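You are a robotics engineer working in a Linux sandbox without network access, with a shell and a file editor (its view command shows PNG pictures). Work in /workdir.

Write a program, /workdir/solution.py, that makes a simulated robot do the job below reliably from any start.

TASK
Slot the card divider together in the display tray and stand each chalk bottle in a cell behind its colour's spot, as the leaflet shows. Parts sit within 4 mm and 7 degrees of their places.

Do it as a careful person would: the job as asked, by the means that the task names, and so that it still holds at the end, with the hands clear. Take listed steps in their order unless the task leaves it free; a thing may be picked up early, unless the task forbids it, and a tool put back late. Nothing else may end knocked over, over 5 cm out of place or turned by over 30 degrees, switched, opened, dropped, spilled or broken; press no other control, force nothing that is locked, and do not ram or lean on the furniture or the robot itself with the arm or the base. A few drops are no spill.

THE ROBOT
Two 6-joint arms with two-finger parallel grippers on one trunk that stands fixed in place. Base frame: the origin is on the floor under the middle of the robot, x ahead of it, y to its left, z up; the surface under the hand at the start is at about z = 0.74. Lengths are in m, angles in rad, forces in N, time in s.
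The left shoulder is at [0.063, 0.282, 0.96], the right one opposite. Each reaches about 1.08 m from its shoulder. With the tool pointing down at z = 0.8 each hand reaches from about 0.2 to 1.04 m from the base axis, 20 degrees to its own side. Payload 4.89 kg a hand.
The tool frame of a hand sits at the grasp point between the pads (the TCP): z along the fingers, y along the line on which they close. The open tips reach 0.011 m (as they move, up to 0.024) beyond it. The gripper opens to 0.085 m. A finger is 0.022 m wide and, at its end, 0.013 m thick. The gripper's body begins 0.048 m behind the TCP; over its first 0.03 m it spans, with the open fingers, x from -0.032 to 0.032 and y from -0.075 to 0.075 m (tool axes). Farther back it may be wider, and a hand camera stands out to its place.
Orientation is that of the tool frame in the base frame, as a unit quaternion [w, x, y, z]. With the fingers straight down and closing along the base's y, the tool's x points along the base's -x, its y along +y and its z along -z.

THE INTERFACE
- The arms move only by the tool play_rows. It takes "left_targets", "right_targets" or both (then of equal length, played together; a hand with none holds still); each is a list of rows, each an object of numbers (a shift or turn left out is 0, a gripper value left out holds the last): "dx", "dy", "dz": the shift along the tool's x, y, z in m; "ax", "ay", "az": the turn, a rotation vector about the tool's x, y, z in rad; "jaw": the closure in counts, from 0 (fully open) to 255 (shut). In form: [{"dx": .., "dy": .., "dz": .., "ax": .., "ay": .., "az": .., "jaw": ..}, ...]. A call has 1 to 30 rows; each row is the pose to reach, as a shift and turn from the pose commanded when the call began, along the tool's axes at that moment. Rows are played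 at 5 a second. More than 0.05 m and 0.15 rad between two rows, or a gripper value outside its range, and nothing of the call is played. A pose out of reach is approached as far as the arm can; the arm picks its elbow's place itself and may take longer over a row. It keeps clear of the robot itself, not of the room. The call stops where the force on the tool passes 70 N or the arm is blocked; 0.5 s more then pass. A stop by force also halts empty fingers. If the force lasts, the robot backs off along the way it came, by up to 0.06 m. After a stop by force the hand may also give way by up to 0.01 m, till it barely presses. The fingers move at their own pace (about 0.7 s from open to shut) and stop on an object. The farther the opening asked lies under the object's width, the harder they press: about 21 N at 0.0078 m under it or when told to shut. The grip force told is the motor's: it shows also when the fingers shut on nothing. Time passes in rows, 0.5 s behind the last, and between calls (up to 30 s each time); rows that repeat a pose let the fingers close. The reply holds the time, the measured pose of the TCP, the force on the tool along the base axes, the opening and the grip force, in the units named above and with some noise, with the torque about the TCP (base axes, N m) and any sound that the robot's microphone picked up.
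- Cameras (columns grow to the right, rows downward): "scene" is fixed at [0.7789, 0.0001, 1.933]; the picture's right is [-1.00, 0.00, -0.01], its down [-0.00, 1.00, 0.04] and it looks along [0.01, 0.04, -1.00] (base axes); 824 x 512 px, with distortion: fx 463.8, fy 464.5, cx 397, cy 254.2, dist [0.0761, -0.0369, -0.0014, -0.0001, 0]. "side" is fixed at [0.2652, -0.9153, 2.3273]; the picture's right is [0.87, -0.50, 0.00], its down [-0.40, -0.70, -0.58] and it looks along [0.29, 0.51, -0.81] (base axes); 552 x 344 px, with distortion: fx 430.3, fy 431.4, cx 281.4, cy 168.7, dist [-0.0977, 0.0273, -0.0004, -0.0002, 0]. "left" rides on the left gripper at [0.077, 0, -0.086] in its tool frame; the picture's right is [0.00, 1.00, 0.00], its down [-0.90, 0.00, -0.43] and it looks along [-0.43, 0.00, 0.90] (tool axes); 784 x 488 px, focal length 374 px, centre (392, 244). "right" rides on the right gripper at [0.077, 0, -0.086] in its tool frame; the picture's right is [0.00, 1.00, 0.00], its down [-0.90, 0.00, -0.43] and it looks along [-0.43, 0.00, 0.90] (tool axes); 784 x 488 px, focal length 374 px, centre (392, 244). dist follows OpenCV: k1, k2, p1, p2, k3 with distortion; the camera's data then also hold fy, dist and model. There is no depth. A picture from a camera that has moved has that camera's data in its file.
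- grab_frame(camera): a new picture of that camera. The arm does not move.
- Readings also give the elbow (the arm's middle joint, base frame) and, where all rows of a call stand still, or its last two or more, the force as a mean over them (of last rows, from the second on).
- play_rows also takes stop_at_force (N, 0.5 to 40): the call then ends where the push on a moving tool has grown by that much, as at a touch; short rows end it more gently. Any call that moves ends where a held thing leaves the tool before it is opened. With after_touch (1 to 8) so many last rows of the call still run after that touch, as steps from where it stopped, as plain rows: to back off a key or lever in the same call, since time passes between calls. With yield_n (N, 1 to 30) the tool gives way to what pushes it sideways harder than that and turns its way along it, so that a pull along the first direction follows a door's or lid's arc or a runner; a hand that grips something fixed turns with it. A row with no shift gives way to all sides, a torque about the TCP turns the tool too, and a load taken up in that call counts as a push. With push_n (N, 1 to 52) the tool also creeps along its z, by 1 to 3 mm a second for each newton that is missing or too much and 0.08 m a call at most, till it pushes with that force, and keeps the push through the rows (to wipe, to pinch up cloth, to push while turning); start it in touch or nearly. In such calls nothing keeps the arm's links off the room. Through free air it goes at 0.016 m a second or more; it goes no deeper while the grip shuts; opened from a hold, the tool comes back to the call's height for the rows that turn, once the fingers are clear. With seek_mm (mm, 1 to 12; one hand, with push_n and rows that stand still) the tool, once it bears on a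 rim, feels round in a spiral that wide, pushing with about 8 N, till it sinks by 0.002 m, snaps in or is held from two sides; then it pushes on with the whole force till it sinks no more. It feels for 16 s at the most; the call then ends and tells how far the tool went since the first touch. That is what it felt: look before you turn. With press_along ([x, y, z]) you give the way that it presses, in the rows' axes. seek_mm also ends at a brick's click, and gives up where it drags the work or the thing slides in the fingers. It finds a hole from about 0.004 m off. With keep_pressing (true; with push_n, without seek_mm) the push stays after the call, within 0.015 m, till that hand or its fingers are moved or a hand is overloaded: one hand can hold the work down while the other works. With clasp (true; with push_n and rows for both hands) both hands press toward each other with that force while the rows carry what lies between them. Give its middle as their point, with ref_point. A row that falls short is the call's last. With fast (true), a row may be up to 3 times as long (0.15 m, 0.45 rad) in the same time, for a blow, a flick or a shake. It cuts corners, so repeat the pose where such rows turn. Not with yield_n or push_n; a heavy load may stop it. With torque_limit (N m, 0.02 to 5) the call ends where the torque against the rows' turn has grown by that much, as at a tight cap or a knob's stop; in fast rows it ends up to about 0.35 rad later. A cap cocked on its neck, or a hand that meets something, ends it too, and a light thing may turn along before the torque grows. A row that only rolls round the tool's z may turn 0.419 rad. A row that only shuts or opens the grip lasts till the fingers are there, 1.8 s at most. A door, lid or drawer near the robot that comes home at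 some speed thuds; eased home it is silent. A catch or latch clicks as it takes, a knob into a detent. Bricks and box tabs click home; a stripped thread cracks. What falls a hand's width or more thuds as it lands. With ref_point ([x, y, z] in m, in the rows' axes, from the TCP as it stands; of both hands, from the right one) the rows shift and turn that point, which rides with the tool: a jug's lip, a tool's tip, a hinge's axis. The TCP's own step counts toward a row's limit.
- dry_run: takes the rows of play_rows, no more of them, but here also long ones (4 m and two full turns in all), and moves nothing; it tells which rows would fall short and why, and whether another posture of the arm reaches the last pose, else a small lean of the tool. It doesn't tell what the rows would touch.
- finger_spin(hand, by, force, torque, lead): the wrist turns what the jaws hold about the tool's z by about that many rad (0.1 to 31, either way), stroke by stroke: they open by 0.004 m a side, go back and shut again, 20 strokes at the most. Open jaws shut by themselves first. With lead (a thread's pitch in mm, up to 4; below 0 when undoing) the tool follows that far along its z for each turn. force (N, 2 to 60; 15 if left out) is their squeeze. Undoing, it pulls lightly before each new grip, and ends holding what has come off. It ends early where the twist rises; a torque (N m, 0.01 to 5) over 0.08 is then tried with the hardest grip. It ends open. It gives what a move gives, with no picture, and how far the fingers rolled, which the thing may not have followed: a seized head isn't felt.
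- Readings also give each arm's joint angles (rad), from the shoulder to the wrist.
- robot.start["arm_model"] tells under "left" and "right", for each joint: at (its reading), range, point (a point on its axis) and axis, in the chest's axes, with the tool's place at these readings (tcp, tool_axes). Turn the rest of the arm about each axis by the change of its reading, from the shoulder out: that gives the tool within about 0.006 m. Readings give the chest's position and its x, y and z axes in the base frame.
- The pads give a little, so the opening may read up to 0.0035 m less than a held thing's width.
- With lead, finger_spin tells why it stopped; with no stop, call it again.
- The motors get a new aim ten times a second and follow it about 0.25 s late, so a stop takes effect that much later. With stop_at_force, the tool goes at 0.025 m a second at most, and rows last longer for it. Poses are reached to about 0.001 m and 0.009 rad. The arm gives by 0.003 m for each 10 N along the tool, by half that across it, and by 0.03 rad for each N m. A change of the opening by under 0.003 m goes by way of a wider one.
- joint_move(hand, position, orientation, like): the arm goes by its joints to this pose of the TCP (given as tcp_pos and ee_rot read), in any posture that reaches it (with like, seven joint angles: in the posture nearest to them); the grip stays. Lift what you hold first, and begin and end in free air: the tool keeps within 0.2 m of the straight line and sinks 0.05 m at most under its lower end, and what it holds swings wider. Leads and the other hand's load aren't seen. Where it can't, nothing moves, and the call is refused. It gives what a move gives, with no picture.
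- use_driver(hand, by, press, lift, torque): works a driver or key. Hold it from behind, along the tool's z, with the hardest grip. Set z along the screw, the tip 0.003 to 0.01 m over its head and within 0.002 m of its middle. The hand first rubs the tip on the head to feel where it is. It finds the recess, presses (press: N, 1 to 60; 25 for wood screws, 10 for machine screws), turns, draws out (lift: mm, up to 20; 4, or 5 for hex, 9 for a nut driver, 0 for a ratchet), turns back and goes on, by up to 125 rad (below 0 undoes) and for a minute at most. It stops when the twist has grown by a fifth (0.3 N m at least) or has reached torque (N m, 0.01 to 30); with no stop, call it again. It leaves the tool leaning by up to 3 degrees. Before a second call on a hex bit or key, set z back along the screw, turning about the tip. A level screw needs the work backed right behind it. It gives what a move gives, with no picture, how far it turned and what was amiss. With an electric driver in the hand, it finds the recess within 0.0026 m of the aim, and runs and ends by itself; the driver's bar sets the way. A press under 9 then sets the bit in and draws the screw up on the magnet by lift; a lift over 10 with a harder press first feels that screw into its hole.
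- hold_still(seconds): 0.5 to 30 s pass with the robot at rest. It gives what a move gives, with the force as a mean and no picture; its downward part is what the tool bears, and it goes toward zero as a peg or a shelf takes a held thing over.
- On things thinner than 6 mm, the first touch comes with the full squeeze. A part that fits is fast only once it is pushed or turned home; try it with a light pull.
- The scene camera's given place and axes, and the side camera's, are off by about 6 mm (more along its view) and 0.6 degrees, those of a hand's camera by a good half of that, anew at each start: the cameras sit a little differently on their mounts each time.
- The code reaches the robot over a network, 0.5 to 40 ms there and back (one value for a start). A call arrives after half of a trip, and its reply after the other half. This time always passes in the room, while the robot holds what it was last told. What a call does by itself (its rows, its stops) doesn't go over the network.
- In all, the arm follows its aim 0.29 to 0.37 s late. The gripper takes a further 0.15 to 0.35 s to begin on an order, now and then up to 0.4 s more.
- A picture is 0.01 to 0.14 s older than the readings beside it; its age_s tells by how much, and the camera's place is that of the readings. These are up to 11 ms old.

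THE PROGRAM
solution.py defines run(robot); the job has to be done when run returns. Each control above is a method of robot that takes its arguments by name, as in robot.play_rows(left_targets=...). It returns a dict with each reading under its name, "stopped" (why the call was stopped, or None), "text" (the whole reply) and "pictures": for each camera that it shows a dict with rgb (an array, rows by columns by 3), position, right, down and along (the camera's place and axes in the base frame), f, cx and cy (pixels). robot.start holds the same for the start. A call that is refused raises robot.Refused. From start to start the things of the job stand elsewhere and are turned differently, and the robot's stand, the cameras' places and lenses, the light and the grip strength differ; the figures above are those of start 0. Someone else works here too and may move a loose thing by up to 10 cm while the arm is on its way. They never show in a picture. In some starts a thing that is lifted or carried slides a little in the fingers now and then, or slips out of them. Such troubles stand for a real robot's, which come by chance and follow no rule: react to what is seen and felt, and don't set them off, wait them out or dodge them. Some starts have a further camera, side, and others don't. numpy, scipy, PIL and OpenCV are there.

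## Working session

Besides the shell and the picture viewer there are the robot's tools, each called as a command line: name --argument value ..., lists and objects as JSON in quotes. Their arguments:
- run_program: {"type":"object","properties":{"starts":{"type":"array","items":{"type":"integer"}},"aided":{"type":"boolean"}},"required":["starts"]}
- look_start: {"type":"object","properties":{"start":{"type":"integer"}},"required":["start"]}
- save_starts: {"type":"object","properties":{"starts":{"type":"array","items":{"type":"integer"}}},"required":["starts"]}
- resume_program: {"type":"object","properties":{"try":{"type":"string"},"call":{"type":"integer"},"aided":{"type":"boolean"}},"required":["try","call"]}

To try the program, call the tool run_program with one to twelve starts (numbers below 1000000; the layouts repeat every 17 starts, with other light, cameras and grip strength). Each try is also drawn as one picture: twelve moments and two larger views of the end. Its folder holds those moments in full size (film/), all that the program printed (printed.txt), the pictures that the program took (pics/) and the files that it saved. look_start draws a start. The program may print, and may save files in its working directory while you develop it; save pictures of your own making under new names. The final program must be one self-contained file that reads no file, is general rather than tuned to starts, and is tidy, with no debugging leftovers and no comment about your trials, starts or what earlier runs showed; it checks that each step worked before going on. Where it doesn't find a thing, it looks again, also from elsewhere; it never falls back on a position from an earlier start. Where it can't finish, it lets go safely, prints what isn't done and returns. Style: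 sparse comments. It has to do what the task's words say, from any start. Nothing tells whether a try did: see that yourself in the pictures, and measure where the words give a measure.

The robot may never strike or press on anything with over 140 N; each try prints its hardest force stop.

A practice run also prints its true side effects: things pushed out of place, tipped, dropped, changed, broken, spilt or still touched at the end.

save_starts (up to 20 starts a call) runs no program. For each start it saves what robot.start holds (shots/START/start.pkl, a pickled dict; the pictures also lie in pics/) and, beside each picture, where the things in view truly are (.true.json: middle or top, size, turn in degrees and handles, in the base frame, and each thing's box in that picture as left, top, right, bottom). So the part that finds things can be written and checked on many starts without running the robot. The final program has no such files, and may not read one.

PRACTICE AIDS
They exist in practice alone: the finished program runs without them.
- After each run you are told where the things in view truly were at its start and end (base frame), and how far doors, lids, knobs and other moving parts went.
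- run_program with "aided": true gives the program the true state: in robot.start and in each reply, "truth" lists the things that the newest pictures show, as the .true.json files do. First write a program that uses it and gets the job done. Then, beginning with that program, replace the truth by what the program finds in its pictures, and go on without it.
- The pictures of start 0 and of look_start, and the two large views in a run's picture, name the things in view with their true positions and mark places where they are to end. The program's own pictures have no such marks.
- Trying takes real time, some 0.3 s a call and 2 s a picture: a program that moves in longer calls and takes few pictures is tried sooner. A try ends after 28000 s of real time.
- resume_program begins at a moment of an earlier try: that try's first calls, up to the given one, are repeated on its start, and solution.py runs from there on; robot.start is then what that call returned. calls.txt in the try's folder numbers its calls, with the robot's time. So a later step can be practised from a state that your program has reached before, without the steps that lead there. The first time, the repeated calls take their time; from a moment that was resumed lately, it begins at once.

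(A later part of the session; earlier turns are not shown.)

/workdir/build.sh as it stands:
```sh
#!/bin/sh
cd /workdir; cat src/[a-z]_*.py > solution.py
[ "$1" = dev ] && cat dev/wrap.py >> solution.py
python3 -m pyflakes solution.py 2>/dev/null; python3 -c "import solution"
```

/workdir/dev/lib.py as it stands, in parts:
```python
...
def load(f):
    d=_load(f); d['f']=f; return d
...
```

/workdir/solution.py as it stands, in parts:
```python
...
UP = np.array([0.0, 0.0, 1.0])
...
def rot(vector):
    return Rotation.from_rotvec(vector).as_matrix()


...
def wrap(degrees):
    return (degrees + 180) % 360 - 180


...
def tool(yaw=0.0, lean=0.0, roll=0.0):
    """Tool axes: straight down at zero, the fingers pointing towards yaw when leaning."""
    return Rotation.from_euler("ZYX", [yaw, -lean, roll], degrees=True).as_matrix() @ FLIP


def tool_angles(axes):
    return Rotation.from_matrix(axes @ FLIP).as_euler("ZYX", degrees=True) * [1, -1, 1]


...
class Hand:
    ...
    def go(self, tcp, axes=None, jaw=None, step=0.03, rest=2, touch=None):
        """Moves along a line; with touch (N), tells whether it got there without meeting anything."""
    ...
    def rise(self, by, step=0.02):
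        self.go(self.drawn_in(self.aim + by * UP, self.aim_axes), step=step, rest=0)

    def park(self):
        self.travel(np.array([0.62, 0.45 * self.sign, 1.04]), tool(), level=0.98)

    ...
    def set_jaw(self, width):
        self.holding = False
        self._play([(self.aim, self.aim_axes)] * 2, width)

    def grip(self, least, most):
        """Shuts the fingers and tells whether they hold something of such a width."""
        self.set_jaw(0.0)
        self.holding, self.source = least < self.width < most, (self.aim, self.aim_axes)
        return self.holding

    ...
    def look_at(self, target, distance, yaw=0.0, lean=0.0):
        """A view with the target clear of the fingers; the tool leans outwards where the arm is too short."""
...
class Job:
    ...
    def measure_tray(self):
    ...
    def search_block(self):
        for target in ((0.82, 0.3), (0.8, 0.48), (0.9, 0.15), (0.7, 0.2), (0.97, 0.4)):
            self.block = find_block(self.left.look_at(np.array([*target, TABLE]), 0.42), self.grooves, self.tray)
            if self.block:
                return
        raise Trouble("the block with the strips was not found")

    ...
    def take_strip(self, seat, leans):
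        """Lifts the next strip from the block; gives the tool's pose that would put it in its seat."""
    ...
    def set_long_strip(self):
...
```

```bash
cd /workdir && for s in 35 25 29; do echo == $s; grep -v "^TEXT" runs/019_start$s/log.txt | tail -22 | cut -c1-260; done; echo == 31; grep -E "LOST|SLID|MOVED|RIGHT|Not" runs/019_start31/log.txt | cut -c1-220
```

```text
== 35
call 38 set_long_strip/carry_strip/take_strip grip True 0.0028
grip 99.5 long divider strip 0.0028 21.3 [-70.  20.   0.] [ 8.3 -0.4 33.9]
SLID 106.3 after 6.8 s dz 0.102 long divider strip [-0.1 -0.  -3.4] [0.739, -0.031, 0.882] -90.0 0 [0.846, 0.917] 0.0028
call 41 feel set_long_strip/carry_strip aim [ 0.7397 -0.097   0.8163] thing ([0.739, -0.101, 0.882], -90.0, 0, [0.846, 0.918]) tcp [ 0.7391 -0.097   0.9207]
STOP 113.4 set_long_strip/carry_strip/feel_down stopped in row 22 (left hand): the force on the to L [0.74, -0.0968, 0.8459] R [0.6207, -0.4503, 1.0408]
SLID 113.4 after 13.9 s dz 0.028 long divider strip [ -0.5  -0.3 -22.8] [0.739, -0.101, 0.785] -90.0 0 [0.75, 0.82] 0.0
LOST 113.4 call 42 set_long_strip/carry_strip/feel_down [ 0.74   -0.0968  0.8459]
STOP 114.5 set_long_strip/carry_strip stopped in row 3 (left hand): the held thing left  L [0.7395, -0.0966, 0.8521] R [0.6207, -0.4503, 1.0406]
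Not finished: no strip could be taken from the block. Still to place: 4 of the 4 strips and 8 of the 8 bottles.
aim errors [0.3932 0.3322 0.5341] [0.8642 0.6    1.3944] cpu 27 clock 226.0 calls 79 pics 25
== 25
call 41 feel set_long_strip/carry_strip aim [ 0.8399 -0.0959  0.8135] thing ([0.84, -0.1, 0.884], -90.0, 0, [0.848, 0.919]) tcp [ 0.8403 -0.0966  0.918 ]
STOP 121.3 set_long_strip/carry_strip/feel_down stopped in row 29 (left hand): the force on the to L [0.8398, -0.096, 0.8192] R [0.619, -0.4495, 1.0392]
   felt True calls 1 above 0.0057 [0.7, 0.1, 1.1]
call 48 set_long_strip grip True 0.0026
grip 136.6 long divider strip 0.0026 32.4 [90. -0. -0.] [-85.4  -0.   36.3]
STRIP None [  0.5   1.1   0.  -90.2  -0.1   0.8] true (array([ 0.1,  1. , -0.1]), -90.0, 0)
call 63 set_short_strip/carry_strip/take_strip grip True 0.0028
grip 165.4 short divider strip 0.0028 32.4 [-79.  10.   0.] [ 5.3 -0.5 35.5]
call 66 feel set_short_strip/carry_strip/lower aim [ 0.8378 -0.0459  0.8656] thing ([0.839, -0.046, 0.882], 0.0, 0, [0.846, 0.917]) tcp [ 0.8373 -0.0461  0.9172]
   felt True calls 1 above 0.0003 [0.4, -0.1, -0.2]
call 68 feel set_short_strip/carry_strip/lower aim [ 0.8378 -0.0458  0.8456] thing ([0.84, -0.046, 0.83], 0.0, 0, [0.795, 0.865]) tcp [ 0.8381 -0.0455  0.866 ]
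   felt True calls 1 above 0.0006 [-0.7, -0.3, -0.1]
MOVED 183.8 set_short_strip short divider strip [0.839, -0.046, 0.81] [0.84, -0.046, 0.785] 0.0 0.0 0 R [0.8397, -0.1847, 0.8215] L [0.838, -0.0458, 0.8453]
STOP 191.2 set_short_strip/press stopped in row 14 (left hand): the force on the to L [0.8362, -0.0462, 0.845] R [0.8397, -0.1847, 0.8215]
STRIP None [  0.2   1.    0.6 -90.4   0.4   0.8] true (array([ 0.1,  1. , -0.1]), -90.0, 0)
call 93 set_short_strip/carry_strip/take_strip grip True 0.0028
grip 226.4 short divider strip 0.0028 32.8 [-79.  15.  -0.] [ 6.8  0.5 34.2]
SLID 228.8 after 2.4 s dz 0.100 short divider strip [  52.8   10.6 -100.4] [0.865, 0.141, 0.783] -79.0 0 [0.748, 0.818] 0.0001
LOST 228.8 call 94 set_short_strip/carry_strip/take_strip [0.8114 0.1326 0.9182]
STOP 229.5 set_short_strip/carry_strip stopped in row 1 (left hand): the held thing left  L [0.8114, 0.1326, 0.9182] R [0.6184, -0.4486, 1.0397]
Not finished: no strip could be taken from the block. Still to place: 2 of the 4 strips and 8 of the 8 bottles.
aim errors [0.4578 0.3839 0.3564] [1.2013 1.0648 0.8   ] cpu 28 clock 299.4 calls 131 pics 31
== 29
call 39 set_long_strip/carry_strip/take_strip grip True 0.0028
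grip 105.1 long divider strip 0.0028 16.3 [-56.  20.  -0.] [ 8.5 -0.5 32.6]
STOP 107.4 set_long_strip/carry_strip/take_strip stopped in row 8 (left hand): the held thing left  L [0.9668, 0.2752, 0.9109] R [0.6209, -0.4492, 1.0394]
SLID 107.4 after 2.3 s dz 0.094 long divider strip [  37.9   24.8 -120.4] [1.006, 0.297, 0.757] -56.0 118 [0.74, 0.775] 0.0002
LOST 107.4 call 40 set_long_strip/carry_strip/take_strip [0.9668 0.2752 0.9109]
Not finished: no strip could be taken from the block. Still to place: 4 of the 4 strips and 8 of the 8 bottles.
aim errors [0.6132 0.6248 0.5094] [1.1901 1.272  1.0243] cpu 24 clock 160.6 calls 64 pics 24
== 31
SLID 101.1 after 2.2 s dz 0.083 long divider strip [ -1.7  -0.3 -83.1] [0.806, 0.271, 0.783] -84.0 0 [0.748, 0.818] 0.0
LOST 101.1 call 38 set_long_strip/carry_strip/take_strip [0.8072 0.2739 0.9006]
MOVED 200.3 set_short_strip short divider strip [0.741, 0.004, 0.815] [0.741, 0.004, 0.785] 0.0 0.0 0 R [0.7399, -0.1349, 0.8219] L [0.7403, 0.0036, 0.8523]
MOVED 260.4 set_short_strip short divider strip [0.742, -0.049, 0.813] [0.74, -0.05, 0.785] 0.0 0.0 0 R [0.6197, -0.4495, 1.0399] L [0.7402, -0.0498, 0.8474]
MOVED 309.4 set_short_strip short divider strip [0.74, -0.103, 0.812] [0.74, -0.103, 0.785] 0.0 0.0 0 R [0.6197, -0.4495, 1.0399] L [0.7387, -0.1032, 0.8468]
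SLID 526.0 after 2.2 s dz 0.111 red chalk bottle [   0.6    1.1 -112.2] [0.78, -0.471, 0.795] 177.0 0 [0.74, 0.851] 0.0
LOST 526.0 call 230 fill_row/stand_in_cell [ 0.7803 -0.4724  0.9646]
SLID 567.4 after 2.4 s dz 0.129 red chalk bottle [  -1.5   -1.  -129.7] [0.78, -0.471, 0.795] 175.0 0 [0.74, 0.851] 0.0
LOST 567.4 call 247 fill_row/stand_in_cell [ 0.782  -0.4707  0.9828]
SLID 675.3 after 2.4 s dz 0.124 yellow chalk bottle [  71.4   19.6 -157.5] [1.013, -0.297, 0.762] -74.0 90 [0.734, 0.791] 0.0
LOST 675.3 call 292 fill_row/stand_in_cell [ 0.9388 -0.3159  0.9796]
RIGHTING call 302 yellow [ 1.015  -0.2964  0.7625] 16
SLID 727.3 after 3.3 s dz 0.175 yellow chalk bottle [  37.3   23.2 -174.9] [1.043, -0.274, 0.762] 78.0 90 [0.74, 0.785] 0.0002
LOST 727.3 call 315 fill_row/right_bottle [ 1.0055 -0.2973  0.9502]
RIGHTED [([0.768, -0.024, 0.806], 1), ([1.043, -0.274, 0.762], 90)]
RIGHTING call 323 yellow [ 1.0441 -0.2735  0.7625] 20
Not finished: a fallen yellow bottle is out of reach. Still to place: 1 of the 8 bottles.
```

View /workdir/runs/019_start35/film.png

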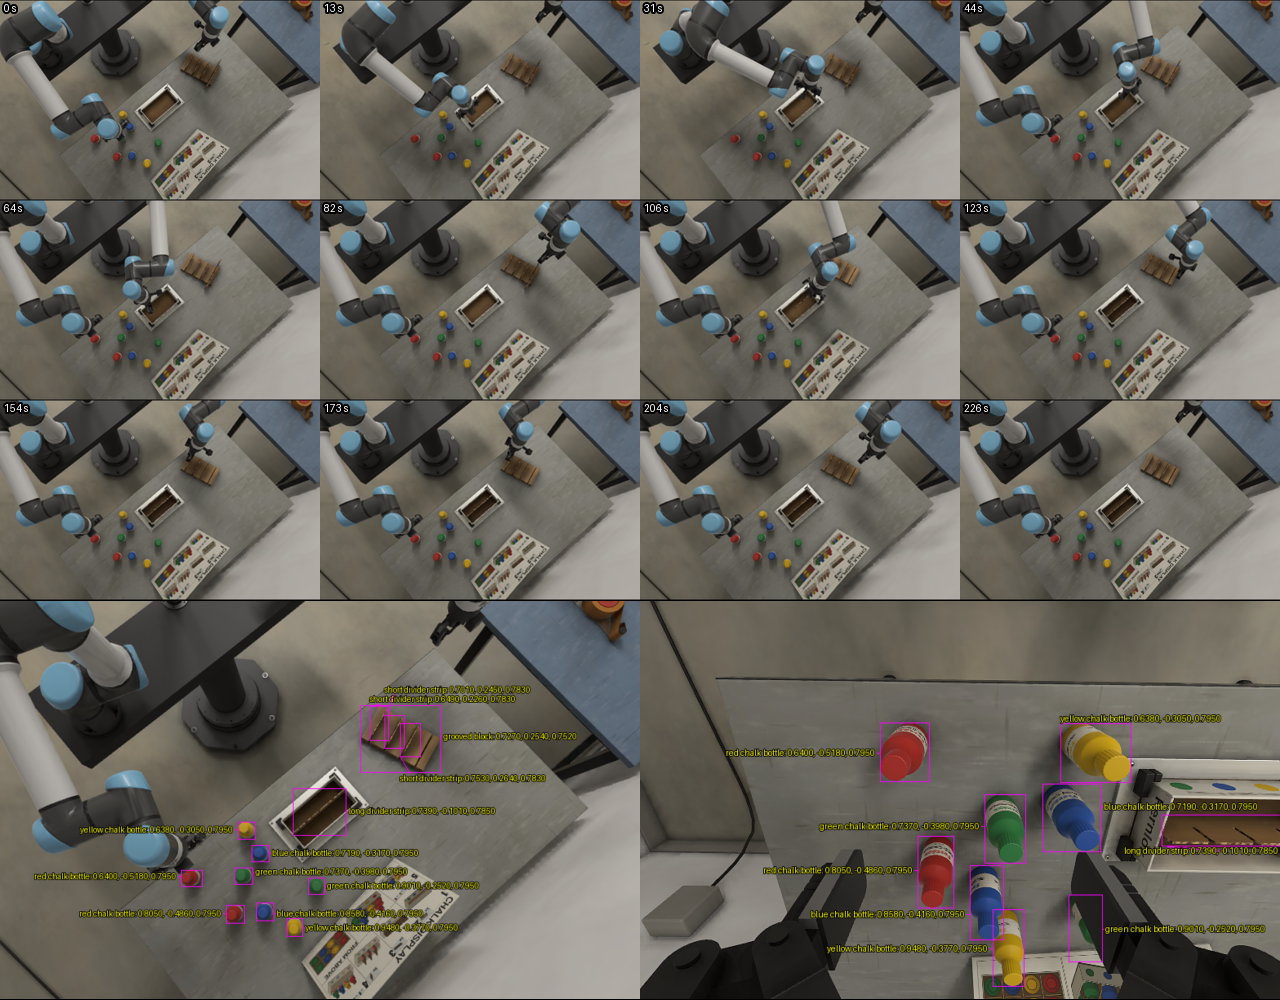

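```bash
cd /workdir && cat dev/lib.py dev/util.py dev/drop_strips.py; ls runs/019_start25 runs/019_start29 | grep pkl | tr '\n' ' '; ls -d runs/018_*; ls runs/018_start0 2>/dev/null | grep look_around | head -30 | tr '\n' ' '; python3 -c "import cv2; print(cv2.__version__, hasattr(cv2,'createLineSegmentDetector'))"; nproc
```

```text
import glob as _g
exec(''.join(open(f).read() for f in sorted(_g.glob('/workdir/src/[a-f]_*.py'))))
from util import *
_sk={}
def skew(f,side):
    r=os.path.dirname(f)
    if (r,side) not in _sk:
        ds=[pickle.load(open(g,'rb')) for g in sorted(glob.glob(f'{r}/*_{side}_*.pkl'))[:12]]
        _sk[r,side]=rot(np.mean([rotvec(d['R']@(camera_axes(d['pic']).T@LENS_AXES).T) for d in ds],0))
    return _sk[r,side]
_load=load
def load(f):
    d=_load(f); d['f']=f; return d
def vw(d,mount=None):
    if 'mount' in d and mount is None: mount=d['mount']
    return View(d['pic'],d['p'],skew(d['f'],d['side'])@camera_axes(d['pic']).T@LENS_AXES,d['w'],mount)
def true(d,name): return [t for t in d['truth'] if name in t['name']]
def draw(view,edges,reach=2,scale=1):
    im=np.clip(view.rgb,0,255).astype(np.uint8); im=cv2.resize(im,None,fx=scale,fy=scale,interpolation=cv2.INTER_CUBIC)
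    for e in edges:
        if e.view is not view: continue
        m,n,w,want=e.search(reach)
        for p,q,ww,k in zip(e.pixels,m,w,want):
            if k and np.abs(p).max()<2000: cv2.circle(im,tuple(np.rint((p+0.5)*scale-0.5).astype(int).tolist()),1,(0,255,0) if ww>0.1 and np.linalg.norm(p-q)<1.2 else (255,0,0) if ww>0.1 else (0,0,255),-1)
    return im
RUNS=sorted(glob.glob('/workdir/runs/008*'))+['/workdir/runs/007_start9']
np.set_printoptions(suppress=True,linewidth=200,precision=2)
import pickle, cv2, numpy as np, glob, os
def load(f):
    d=pickle.load(open(f,'rb'))
    if 'png' in d['pic']: d['pic']['rgb']=cv2.imdecode(d['pic'].pop('png'),1)
    return d
def sheet(ims,out,cols=3,scale=1.0,labels=None):
    ims=[cv2.resize(np.ascontiguousarray(i),None,fx=scale,fy=scale,interpolation=cv2.INTER_AREA if scale<1 else cv2.INTER_CUBIC) for i in ims]
    h=max(i.shape[0] for i in ims); w=max(i.shape[1] for i in ims)
    rows=(len(ims)+cols-1)//cols; S=np.zeros((rows*h,cols*w,3),np.uint8)
    for k,i in enumerate(ims):
        if i.ndim==2: i=np.dstack([i]*3)
        i=i[:,:,::-1].copy()
        if labels: cv2.putText(i,str(labels[k]),(5,15),0,0.5,(255,0,255),1)
        S[k//cols*h:k//cols*h+i.shape[0],k%cols*w:k%cols*w+i.shape[1]]=i
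    cv2.imwrite(out,S)
if __name__=='__main__':
    import sys
    fs=sys.argv[4:]
    sheet([load(f)['pic']['rgb'] for f in fs],sys.argv[1],int(sys.argv[2]),float(sys.argv[3]),[f.replace('runs/','')[:-4] for f in fs])


# ---- practice: each strip is dropped on its way ----
def _do(self):
    self.left.park()
    self.measure_tray()
    for slot in (None, 1, 0, -1):
        seat = self.seat(slot)
        try:
            tcp, axes = self.take_strip(seat, (20, 25, 30) if slot is None else (0, 10, 15, 20, 25, 30, 35))
            self.left.travel(tcp + self.tray.axes @ [0, 0.07, 0.1], axes, level=0.915)
        except Lost:
            pass
        self.grooves.pop(0)
        self.left.rise(0.04)
        self.look_around()
def look_around(self):
    a, b = self.block.foot, self.tray.middle
    for t in (a, (a + b) / 2):
        for yaw, lean in ((0, 0), (-60, 15)):
            self.left.look_at(at_height(t, TABLE), 0.36, yaw, lean)
    print("LANDED", [(t["name"][:5], t["centre"], t["yaw"], t["tilt"]) for t in self.left.robot.state["r"]["truth"] if "strip" in t["name"]])
Job.do, Job.look_around = _do, look_around
_rng = None


def inject(robot, name, kw, where, S):
    global _rng
    _rng = _rng or np.random.default_rng(int(1e4 * sum(np.abs(robot.start["left_force"]) * [1, 7, 31])))
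    h = S["hands"].get("left")
    if name != "play_rows" or not h or not h.holding or "take_strip" in where:
        return None
    rows = kw["left_targets"]
    k = _rng.integers(0, max(2, min(14, len(rows) - 5)))
    r = robot.play_rows(left_targets=[dict(q, jaw=225.0) if i >= k else q for i, q in enumerate(rows[:k + 4])])
    print("DROP", k, len(rows), r["left_tcp_pos"])
    return dict(r, stopped="it left the tool")
001_right_measure_tray.pkl 002_right_measure_tray.pkl 003_right_measure_tray.pkl 004_right_measure_tray.pkl 005_right_measure_tray.pkl 006_right_measure_tray.pkl 007_left_measure_tray.pkl 008_left_measure_tray.pkl 009_left_measure_tray.pkl 010_left_measure_tray.pkl 011_left_measure_tray.pkl 012_left_search_block.pkl 013_left_take_strip.pkl 014_left_take_strip.pkl 015_left_set_short_strip.pkl 016_left_take_strip.pkl 017_left_take_strip.pkl 018_left_set_short_strip.pkl 019_left_take_strip.pkl 020_left_take_strip.pkl 021_left_take_strip.pkl 022_left_search_block.pkl 023_left_take_strip.pkl 024_left_search_block.pkl 025_left_take_strip.pkl 026_left_search_block.pkl 027_left_take_strip.pkl 028_left_search_block.pkl 029_left_take_strip.pkl 030_left_search_block.pkl 031_left_take_strip.pkl 001_right_measure_tray.pkl 002_right_measure_tray.pkl 003_right_measure_tray.pkl 004_right_measure_tray.pkl 005_right_measure_tray.pkl 006_right_measure_tray.pkl 007_left_measure_tray.pkl 008_left_measure_tray.pkl 009_left_measure_tray.pkl 010_left_measure_tray.pkl 011_left_measure_tray.pkl 012_left_search_block.pkl 013_left_take_strip.pkl 014_left_take_strip.pkl 015_left_take_strip.pkl 016_left_take_strip.pkl 017_left_search_block.pkl 018_left_take_strip.pkl 019_left_search_block.pkl 020_left_take_strip.pkl 021_left_search_block.pkl 022_left_take_strip.pkl 023_left_search_block.pkl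 024_left_take_strip.pkl runs/018_start0
runs/018_start1
runs/018_start11
runs/018_start15
runs/018_start3
runs/018_start5
015_left_look_around.pkl 016_left_look_around.pkl 017_left_look_around.pkl 018_left_look_around.pkl 4.12.0 True
2
```

```bash
cd /workdir && python3 dev/util.py v/a.png 2 1 runs/019_start25/021_left_take_strip.pkl runs/019_start25/022_left_search_block.pkl runs/019_start29/016_left_take_strip.pkl runs/019_start29/017_left_search_block.pkl runs/018_start0/016_left_look_around.pkl runs/018_start1/016_left_look_around.pkl; python3 - <<'E'
import sys; sys.path.insert(0,'dev')
from lib import *
d=load('runs/019_start29/017_left_search_block.pkl')
for t in d['truth']: print(t)
E
```

```text
{'name': 'long divider strip', 'centre': [1.006, 0.297, 0.757], 'size': [0.207, 0.003, 0.07], 'yaw': -56.0, 'tilt': 118, 'foot_top_z': [0.74, 0.775]}
{'name': 'short divider strip', 'centre': [0.832, 0.181, 0.783], 'size': [0.101, 0.003, 0.07], 'yaw': -56.0, 'tilt': 0, 'foot_top_z': [0.748, 0.818]}
{'name': 'short divider strip', 'centre': [0.878, 0.212, 0.783], 'size': [0.101, 0.003, 0.07], 'yaw': -56.0, 'tilt': 0, 'foot_top_z': [0.748, 0.818]}
{'name': 'short divider strip', 'centre': [0.924, 0.242, 0.783], 'size': [0.101, 0.003, 0.07], 'yaw': -56.0, 'tilt': 0, 'foot_top_z': [0.748, 0.818]}
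{'name': 'red chalk bottle', 'centre': [0.856, -0.47, 0.795], 'size': [0.045, 0.045, 0.111], 'yaw': 142.0, 'tilt': 0, 'foot_top_z': [0.74, 0.851]}
{'name': 'red chalk bottle', 'centre': [0.775, -0.458, 0.795], 'size': [0.045, 0.045, 0.111], 'yaw': 14.0, 'tilt': 0, 'foot_top_z': [0.74, 0.851]}
{'name': 'yellow chalk bottle', 'centre': [0.679, -0.226, 0.795], 'size': [0.045, 0.045, 0.111], 'yaw': -107.0, 'tilt': 0, 'foot_top_z': [0.74, 0.851]}
{'name': 'yellow chalk bottle', 'centre': [0.918, -0.35, 0.795], 'size': [0.045, 0.045, 0.111], 'yaw': -140.0, 'tilt': 0, 'foot_top_z': [0.74, 0.851]}
{'name': 'blue chalk bottle', 'centre': [0.769, -0.267, 0.795], 'size': [0.045, 0.045, 0.111], 'yaw': 36.0, 'tilt': 0, 'foot_top_z': [0.74, 0.851]}
{'name': 'blue chalk bottle', 'centre': [0.828, -0.361, 0.795], 'size': [0.045, 0.045, 0.111], 'yaw': 59.0, 'tilt': 0, 'foot_top_z': [0.74, 0.851]}
{'name': 'green chalk bottle', 'centre': [0.957, -0.272, 0.795], 'size': [0.045, 0.045, 0.111], 'yaw': 158.0, 'tilt': 0, 'foot_top_z': [0.74, 0.851]}
{'name': 'green chalk bottle', 'centre': [0.706, -0.393, 0.795], 'size': [0.045, 0.045, 0.111], 'yaw': 79.0, 'tilt': 0, 'foot_top_z': [0.74, 0.851]}
{'name': 'grooved block', 'centre': [0.901, 0.227, 0.752], 'size': [0.12, 0.22, 0.024], 'yaw': -56.0, 'tilt': 0, 'foot_top_z': [0.74, 0.764]}
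```

View /workdir/v/a.png

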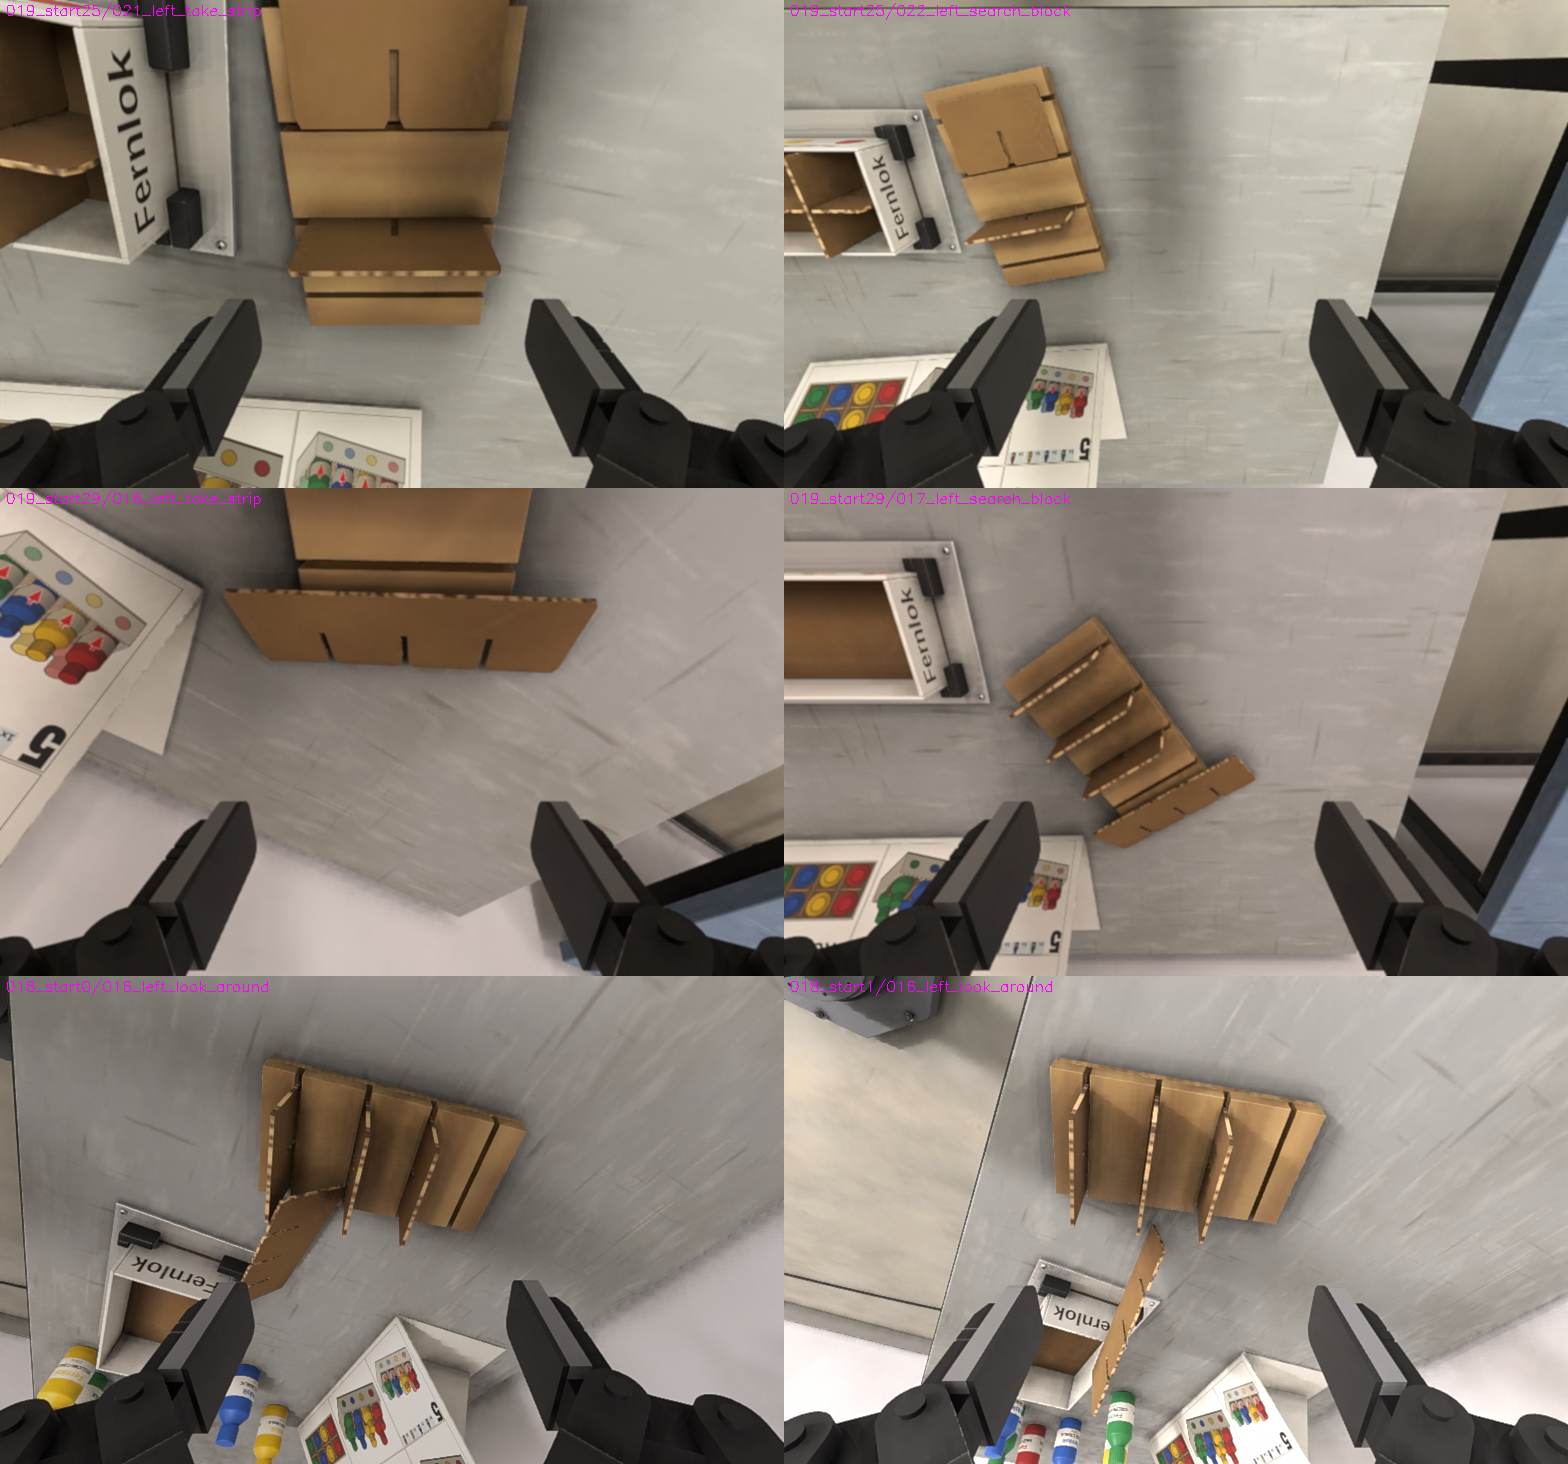

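```bash
cd /workdir && cat > dev/drop_strips2.py <<'E'


# ---- practice: data on dropped strips ----
def _truth(self, name):
    return [t for t in self.left.robot.state["r"]["truth"] if name in t["name"]]
def _drop(self, slot, rng):
    seat, hand = self.seat(slot), self.left
    try:
        tcp, axes = self.take_strip(seat, (20, 25, 30) if slot is None else (0, 10, 15, 20, 25, 30, 35))
        if rng.random() < 0.65:
            hand.go(hand.aim + rng.choice([-1, 1]) * rng.uniform(0.002, 0.008) * hand.aim_axes[:, 1] - rng.uniform(0, 0.04) * UP, rot(rng.normal(0, 0.03, 3)) @ hand.aim_axes)
        else:
            s = rng.uniform(0.15, 1.0)
            a, b = tool_angles(hand.aim_axes), tool_angles(axes)
            hand.go(hand.aim + s * (tcp + 0.1 * UP - hand.aim), tool(*(a + s * wrap(b - a))))
        hand.set_jaw(0.012)
    except Lost:
        pass
    at = hand.tcp
    self.grooves.pop(0)
    hand.rise(0.05)
    self.look_around(at)
def _do(self):
    rng = np.random.default_rng(int(1e4 * sum(np.abs(self.left.robot.start["left_force"]) * [1, 7, 31])))
    self.left.park()
    self.measure_tray()
    self.search_block()
    Job.block_unmoved = lambda *a: True
    print("BLOCK", self.block.values.tolist(), "TRAY", self.tray.values.tolist())
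    if rng.random() < 0.6:
        _drop(self, None, rng)
    else:
        self.set_long_strip()
        right = self.right
        for k in range(3):
            tcp, axes = right.source
            right.set_jaw(0.018); right.rise(0.06)
            right.robot.hold_still(seconds=5)
            t = _truth(self, "long")[0]
            print("The long strip alone", t["centre"], t["yaw"], t["tilt"])
            if k == 2 or t["tilt"] > 3: break
            right.go(tcp, step=0.006, touch=5); right.set_jaw(0.007); right.grip(0.001, 0.006)
        right.park()
    for slot in (1, 0, -1):
        block = self.block
        try:
            _drop(self, slot, rng)
        except Trouble as e:
            print("skip", e); self.grooves.pop(0); self.block = block
def look_around(self, at):
    target = np.array([min(at[0], 0.92), at[1], 0.77])
    for yaw, lean in ((0, -15), (0, 25), (70, 15), (-60, 20), (-115, 10)):
        self.left.look_at(target, 0.33, yaw, lean)
    print("LANDED", self.left.robot.state["n"], self.grooves, [(t["name"][:5], t["centre"], t["yaw"], t["tilt"]) for t in _truth(self, "strip")])
Job.do, Job.look_around = _do, look_around
E
./build.sh dev && cat dev/drop_strips2.py >> solution.py && python3 -c "import solution"
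```

```text
(no output)
```

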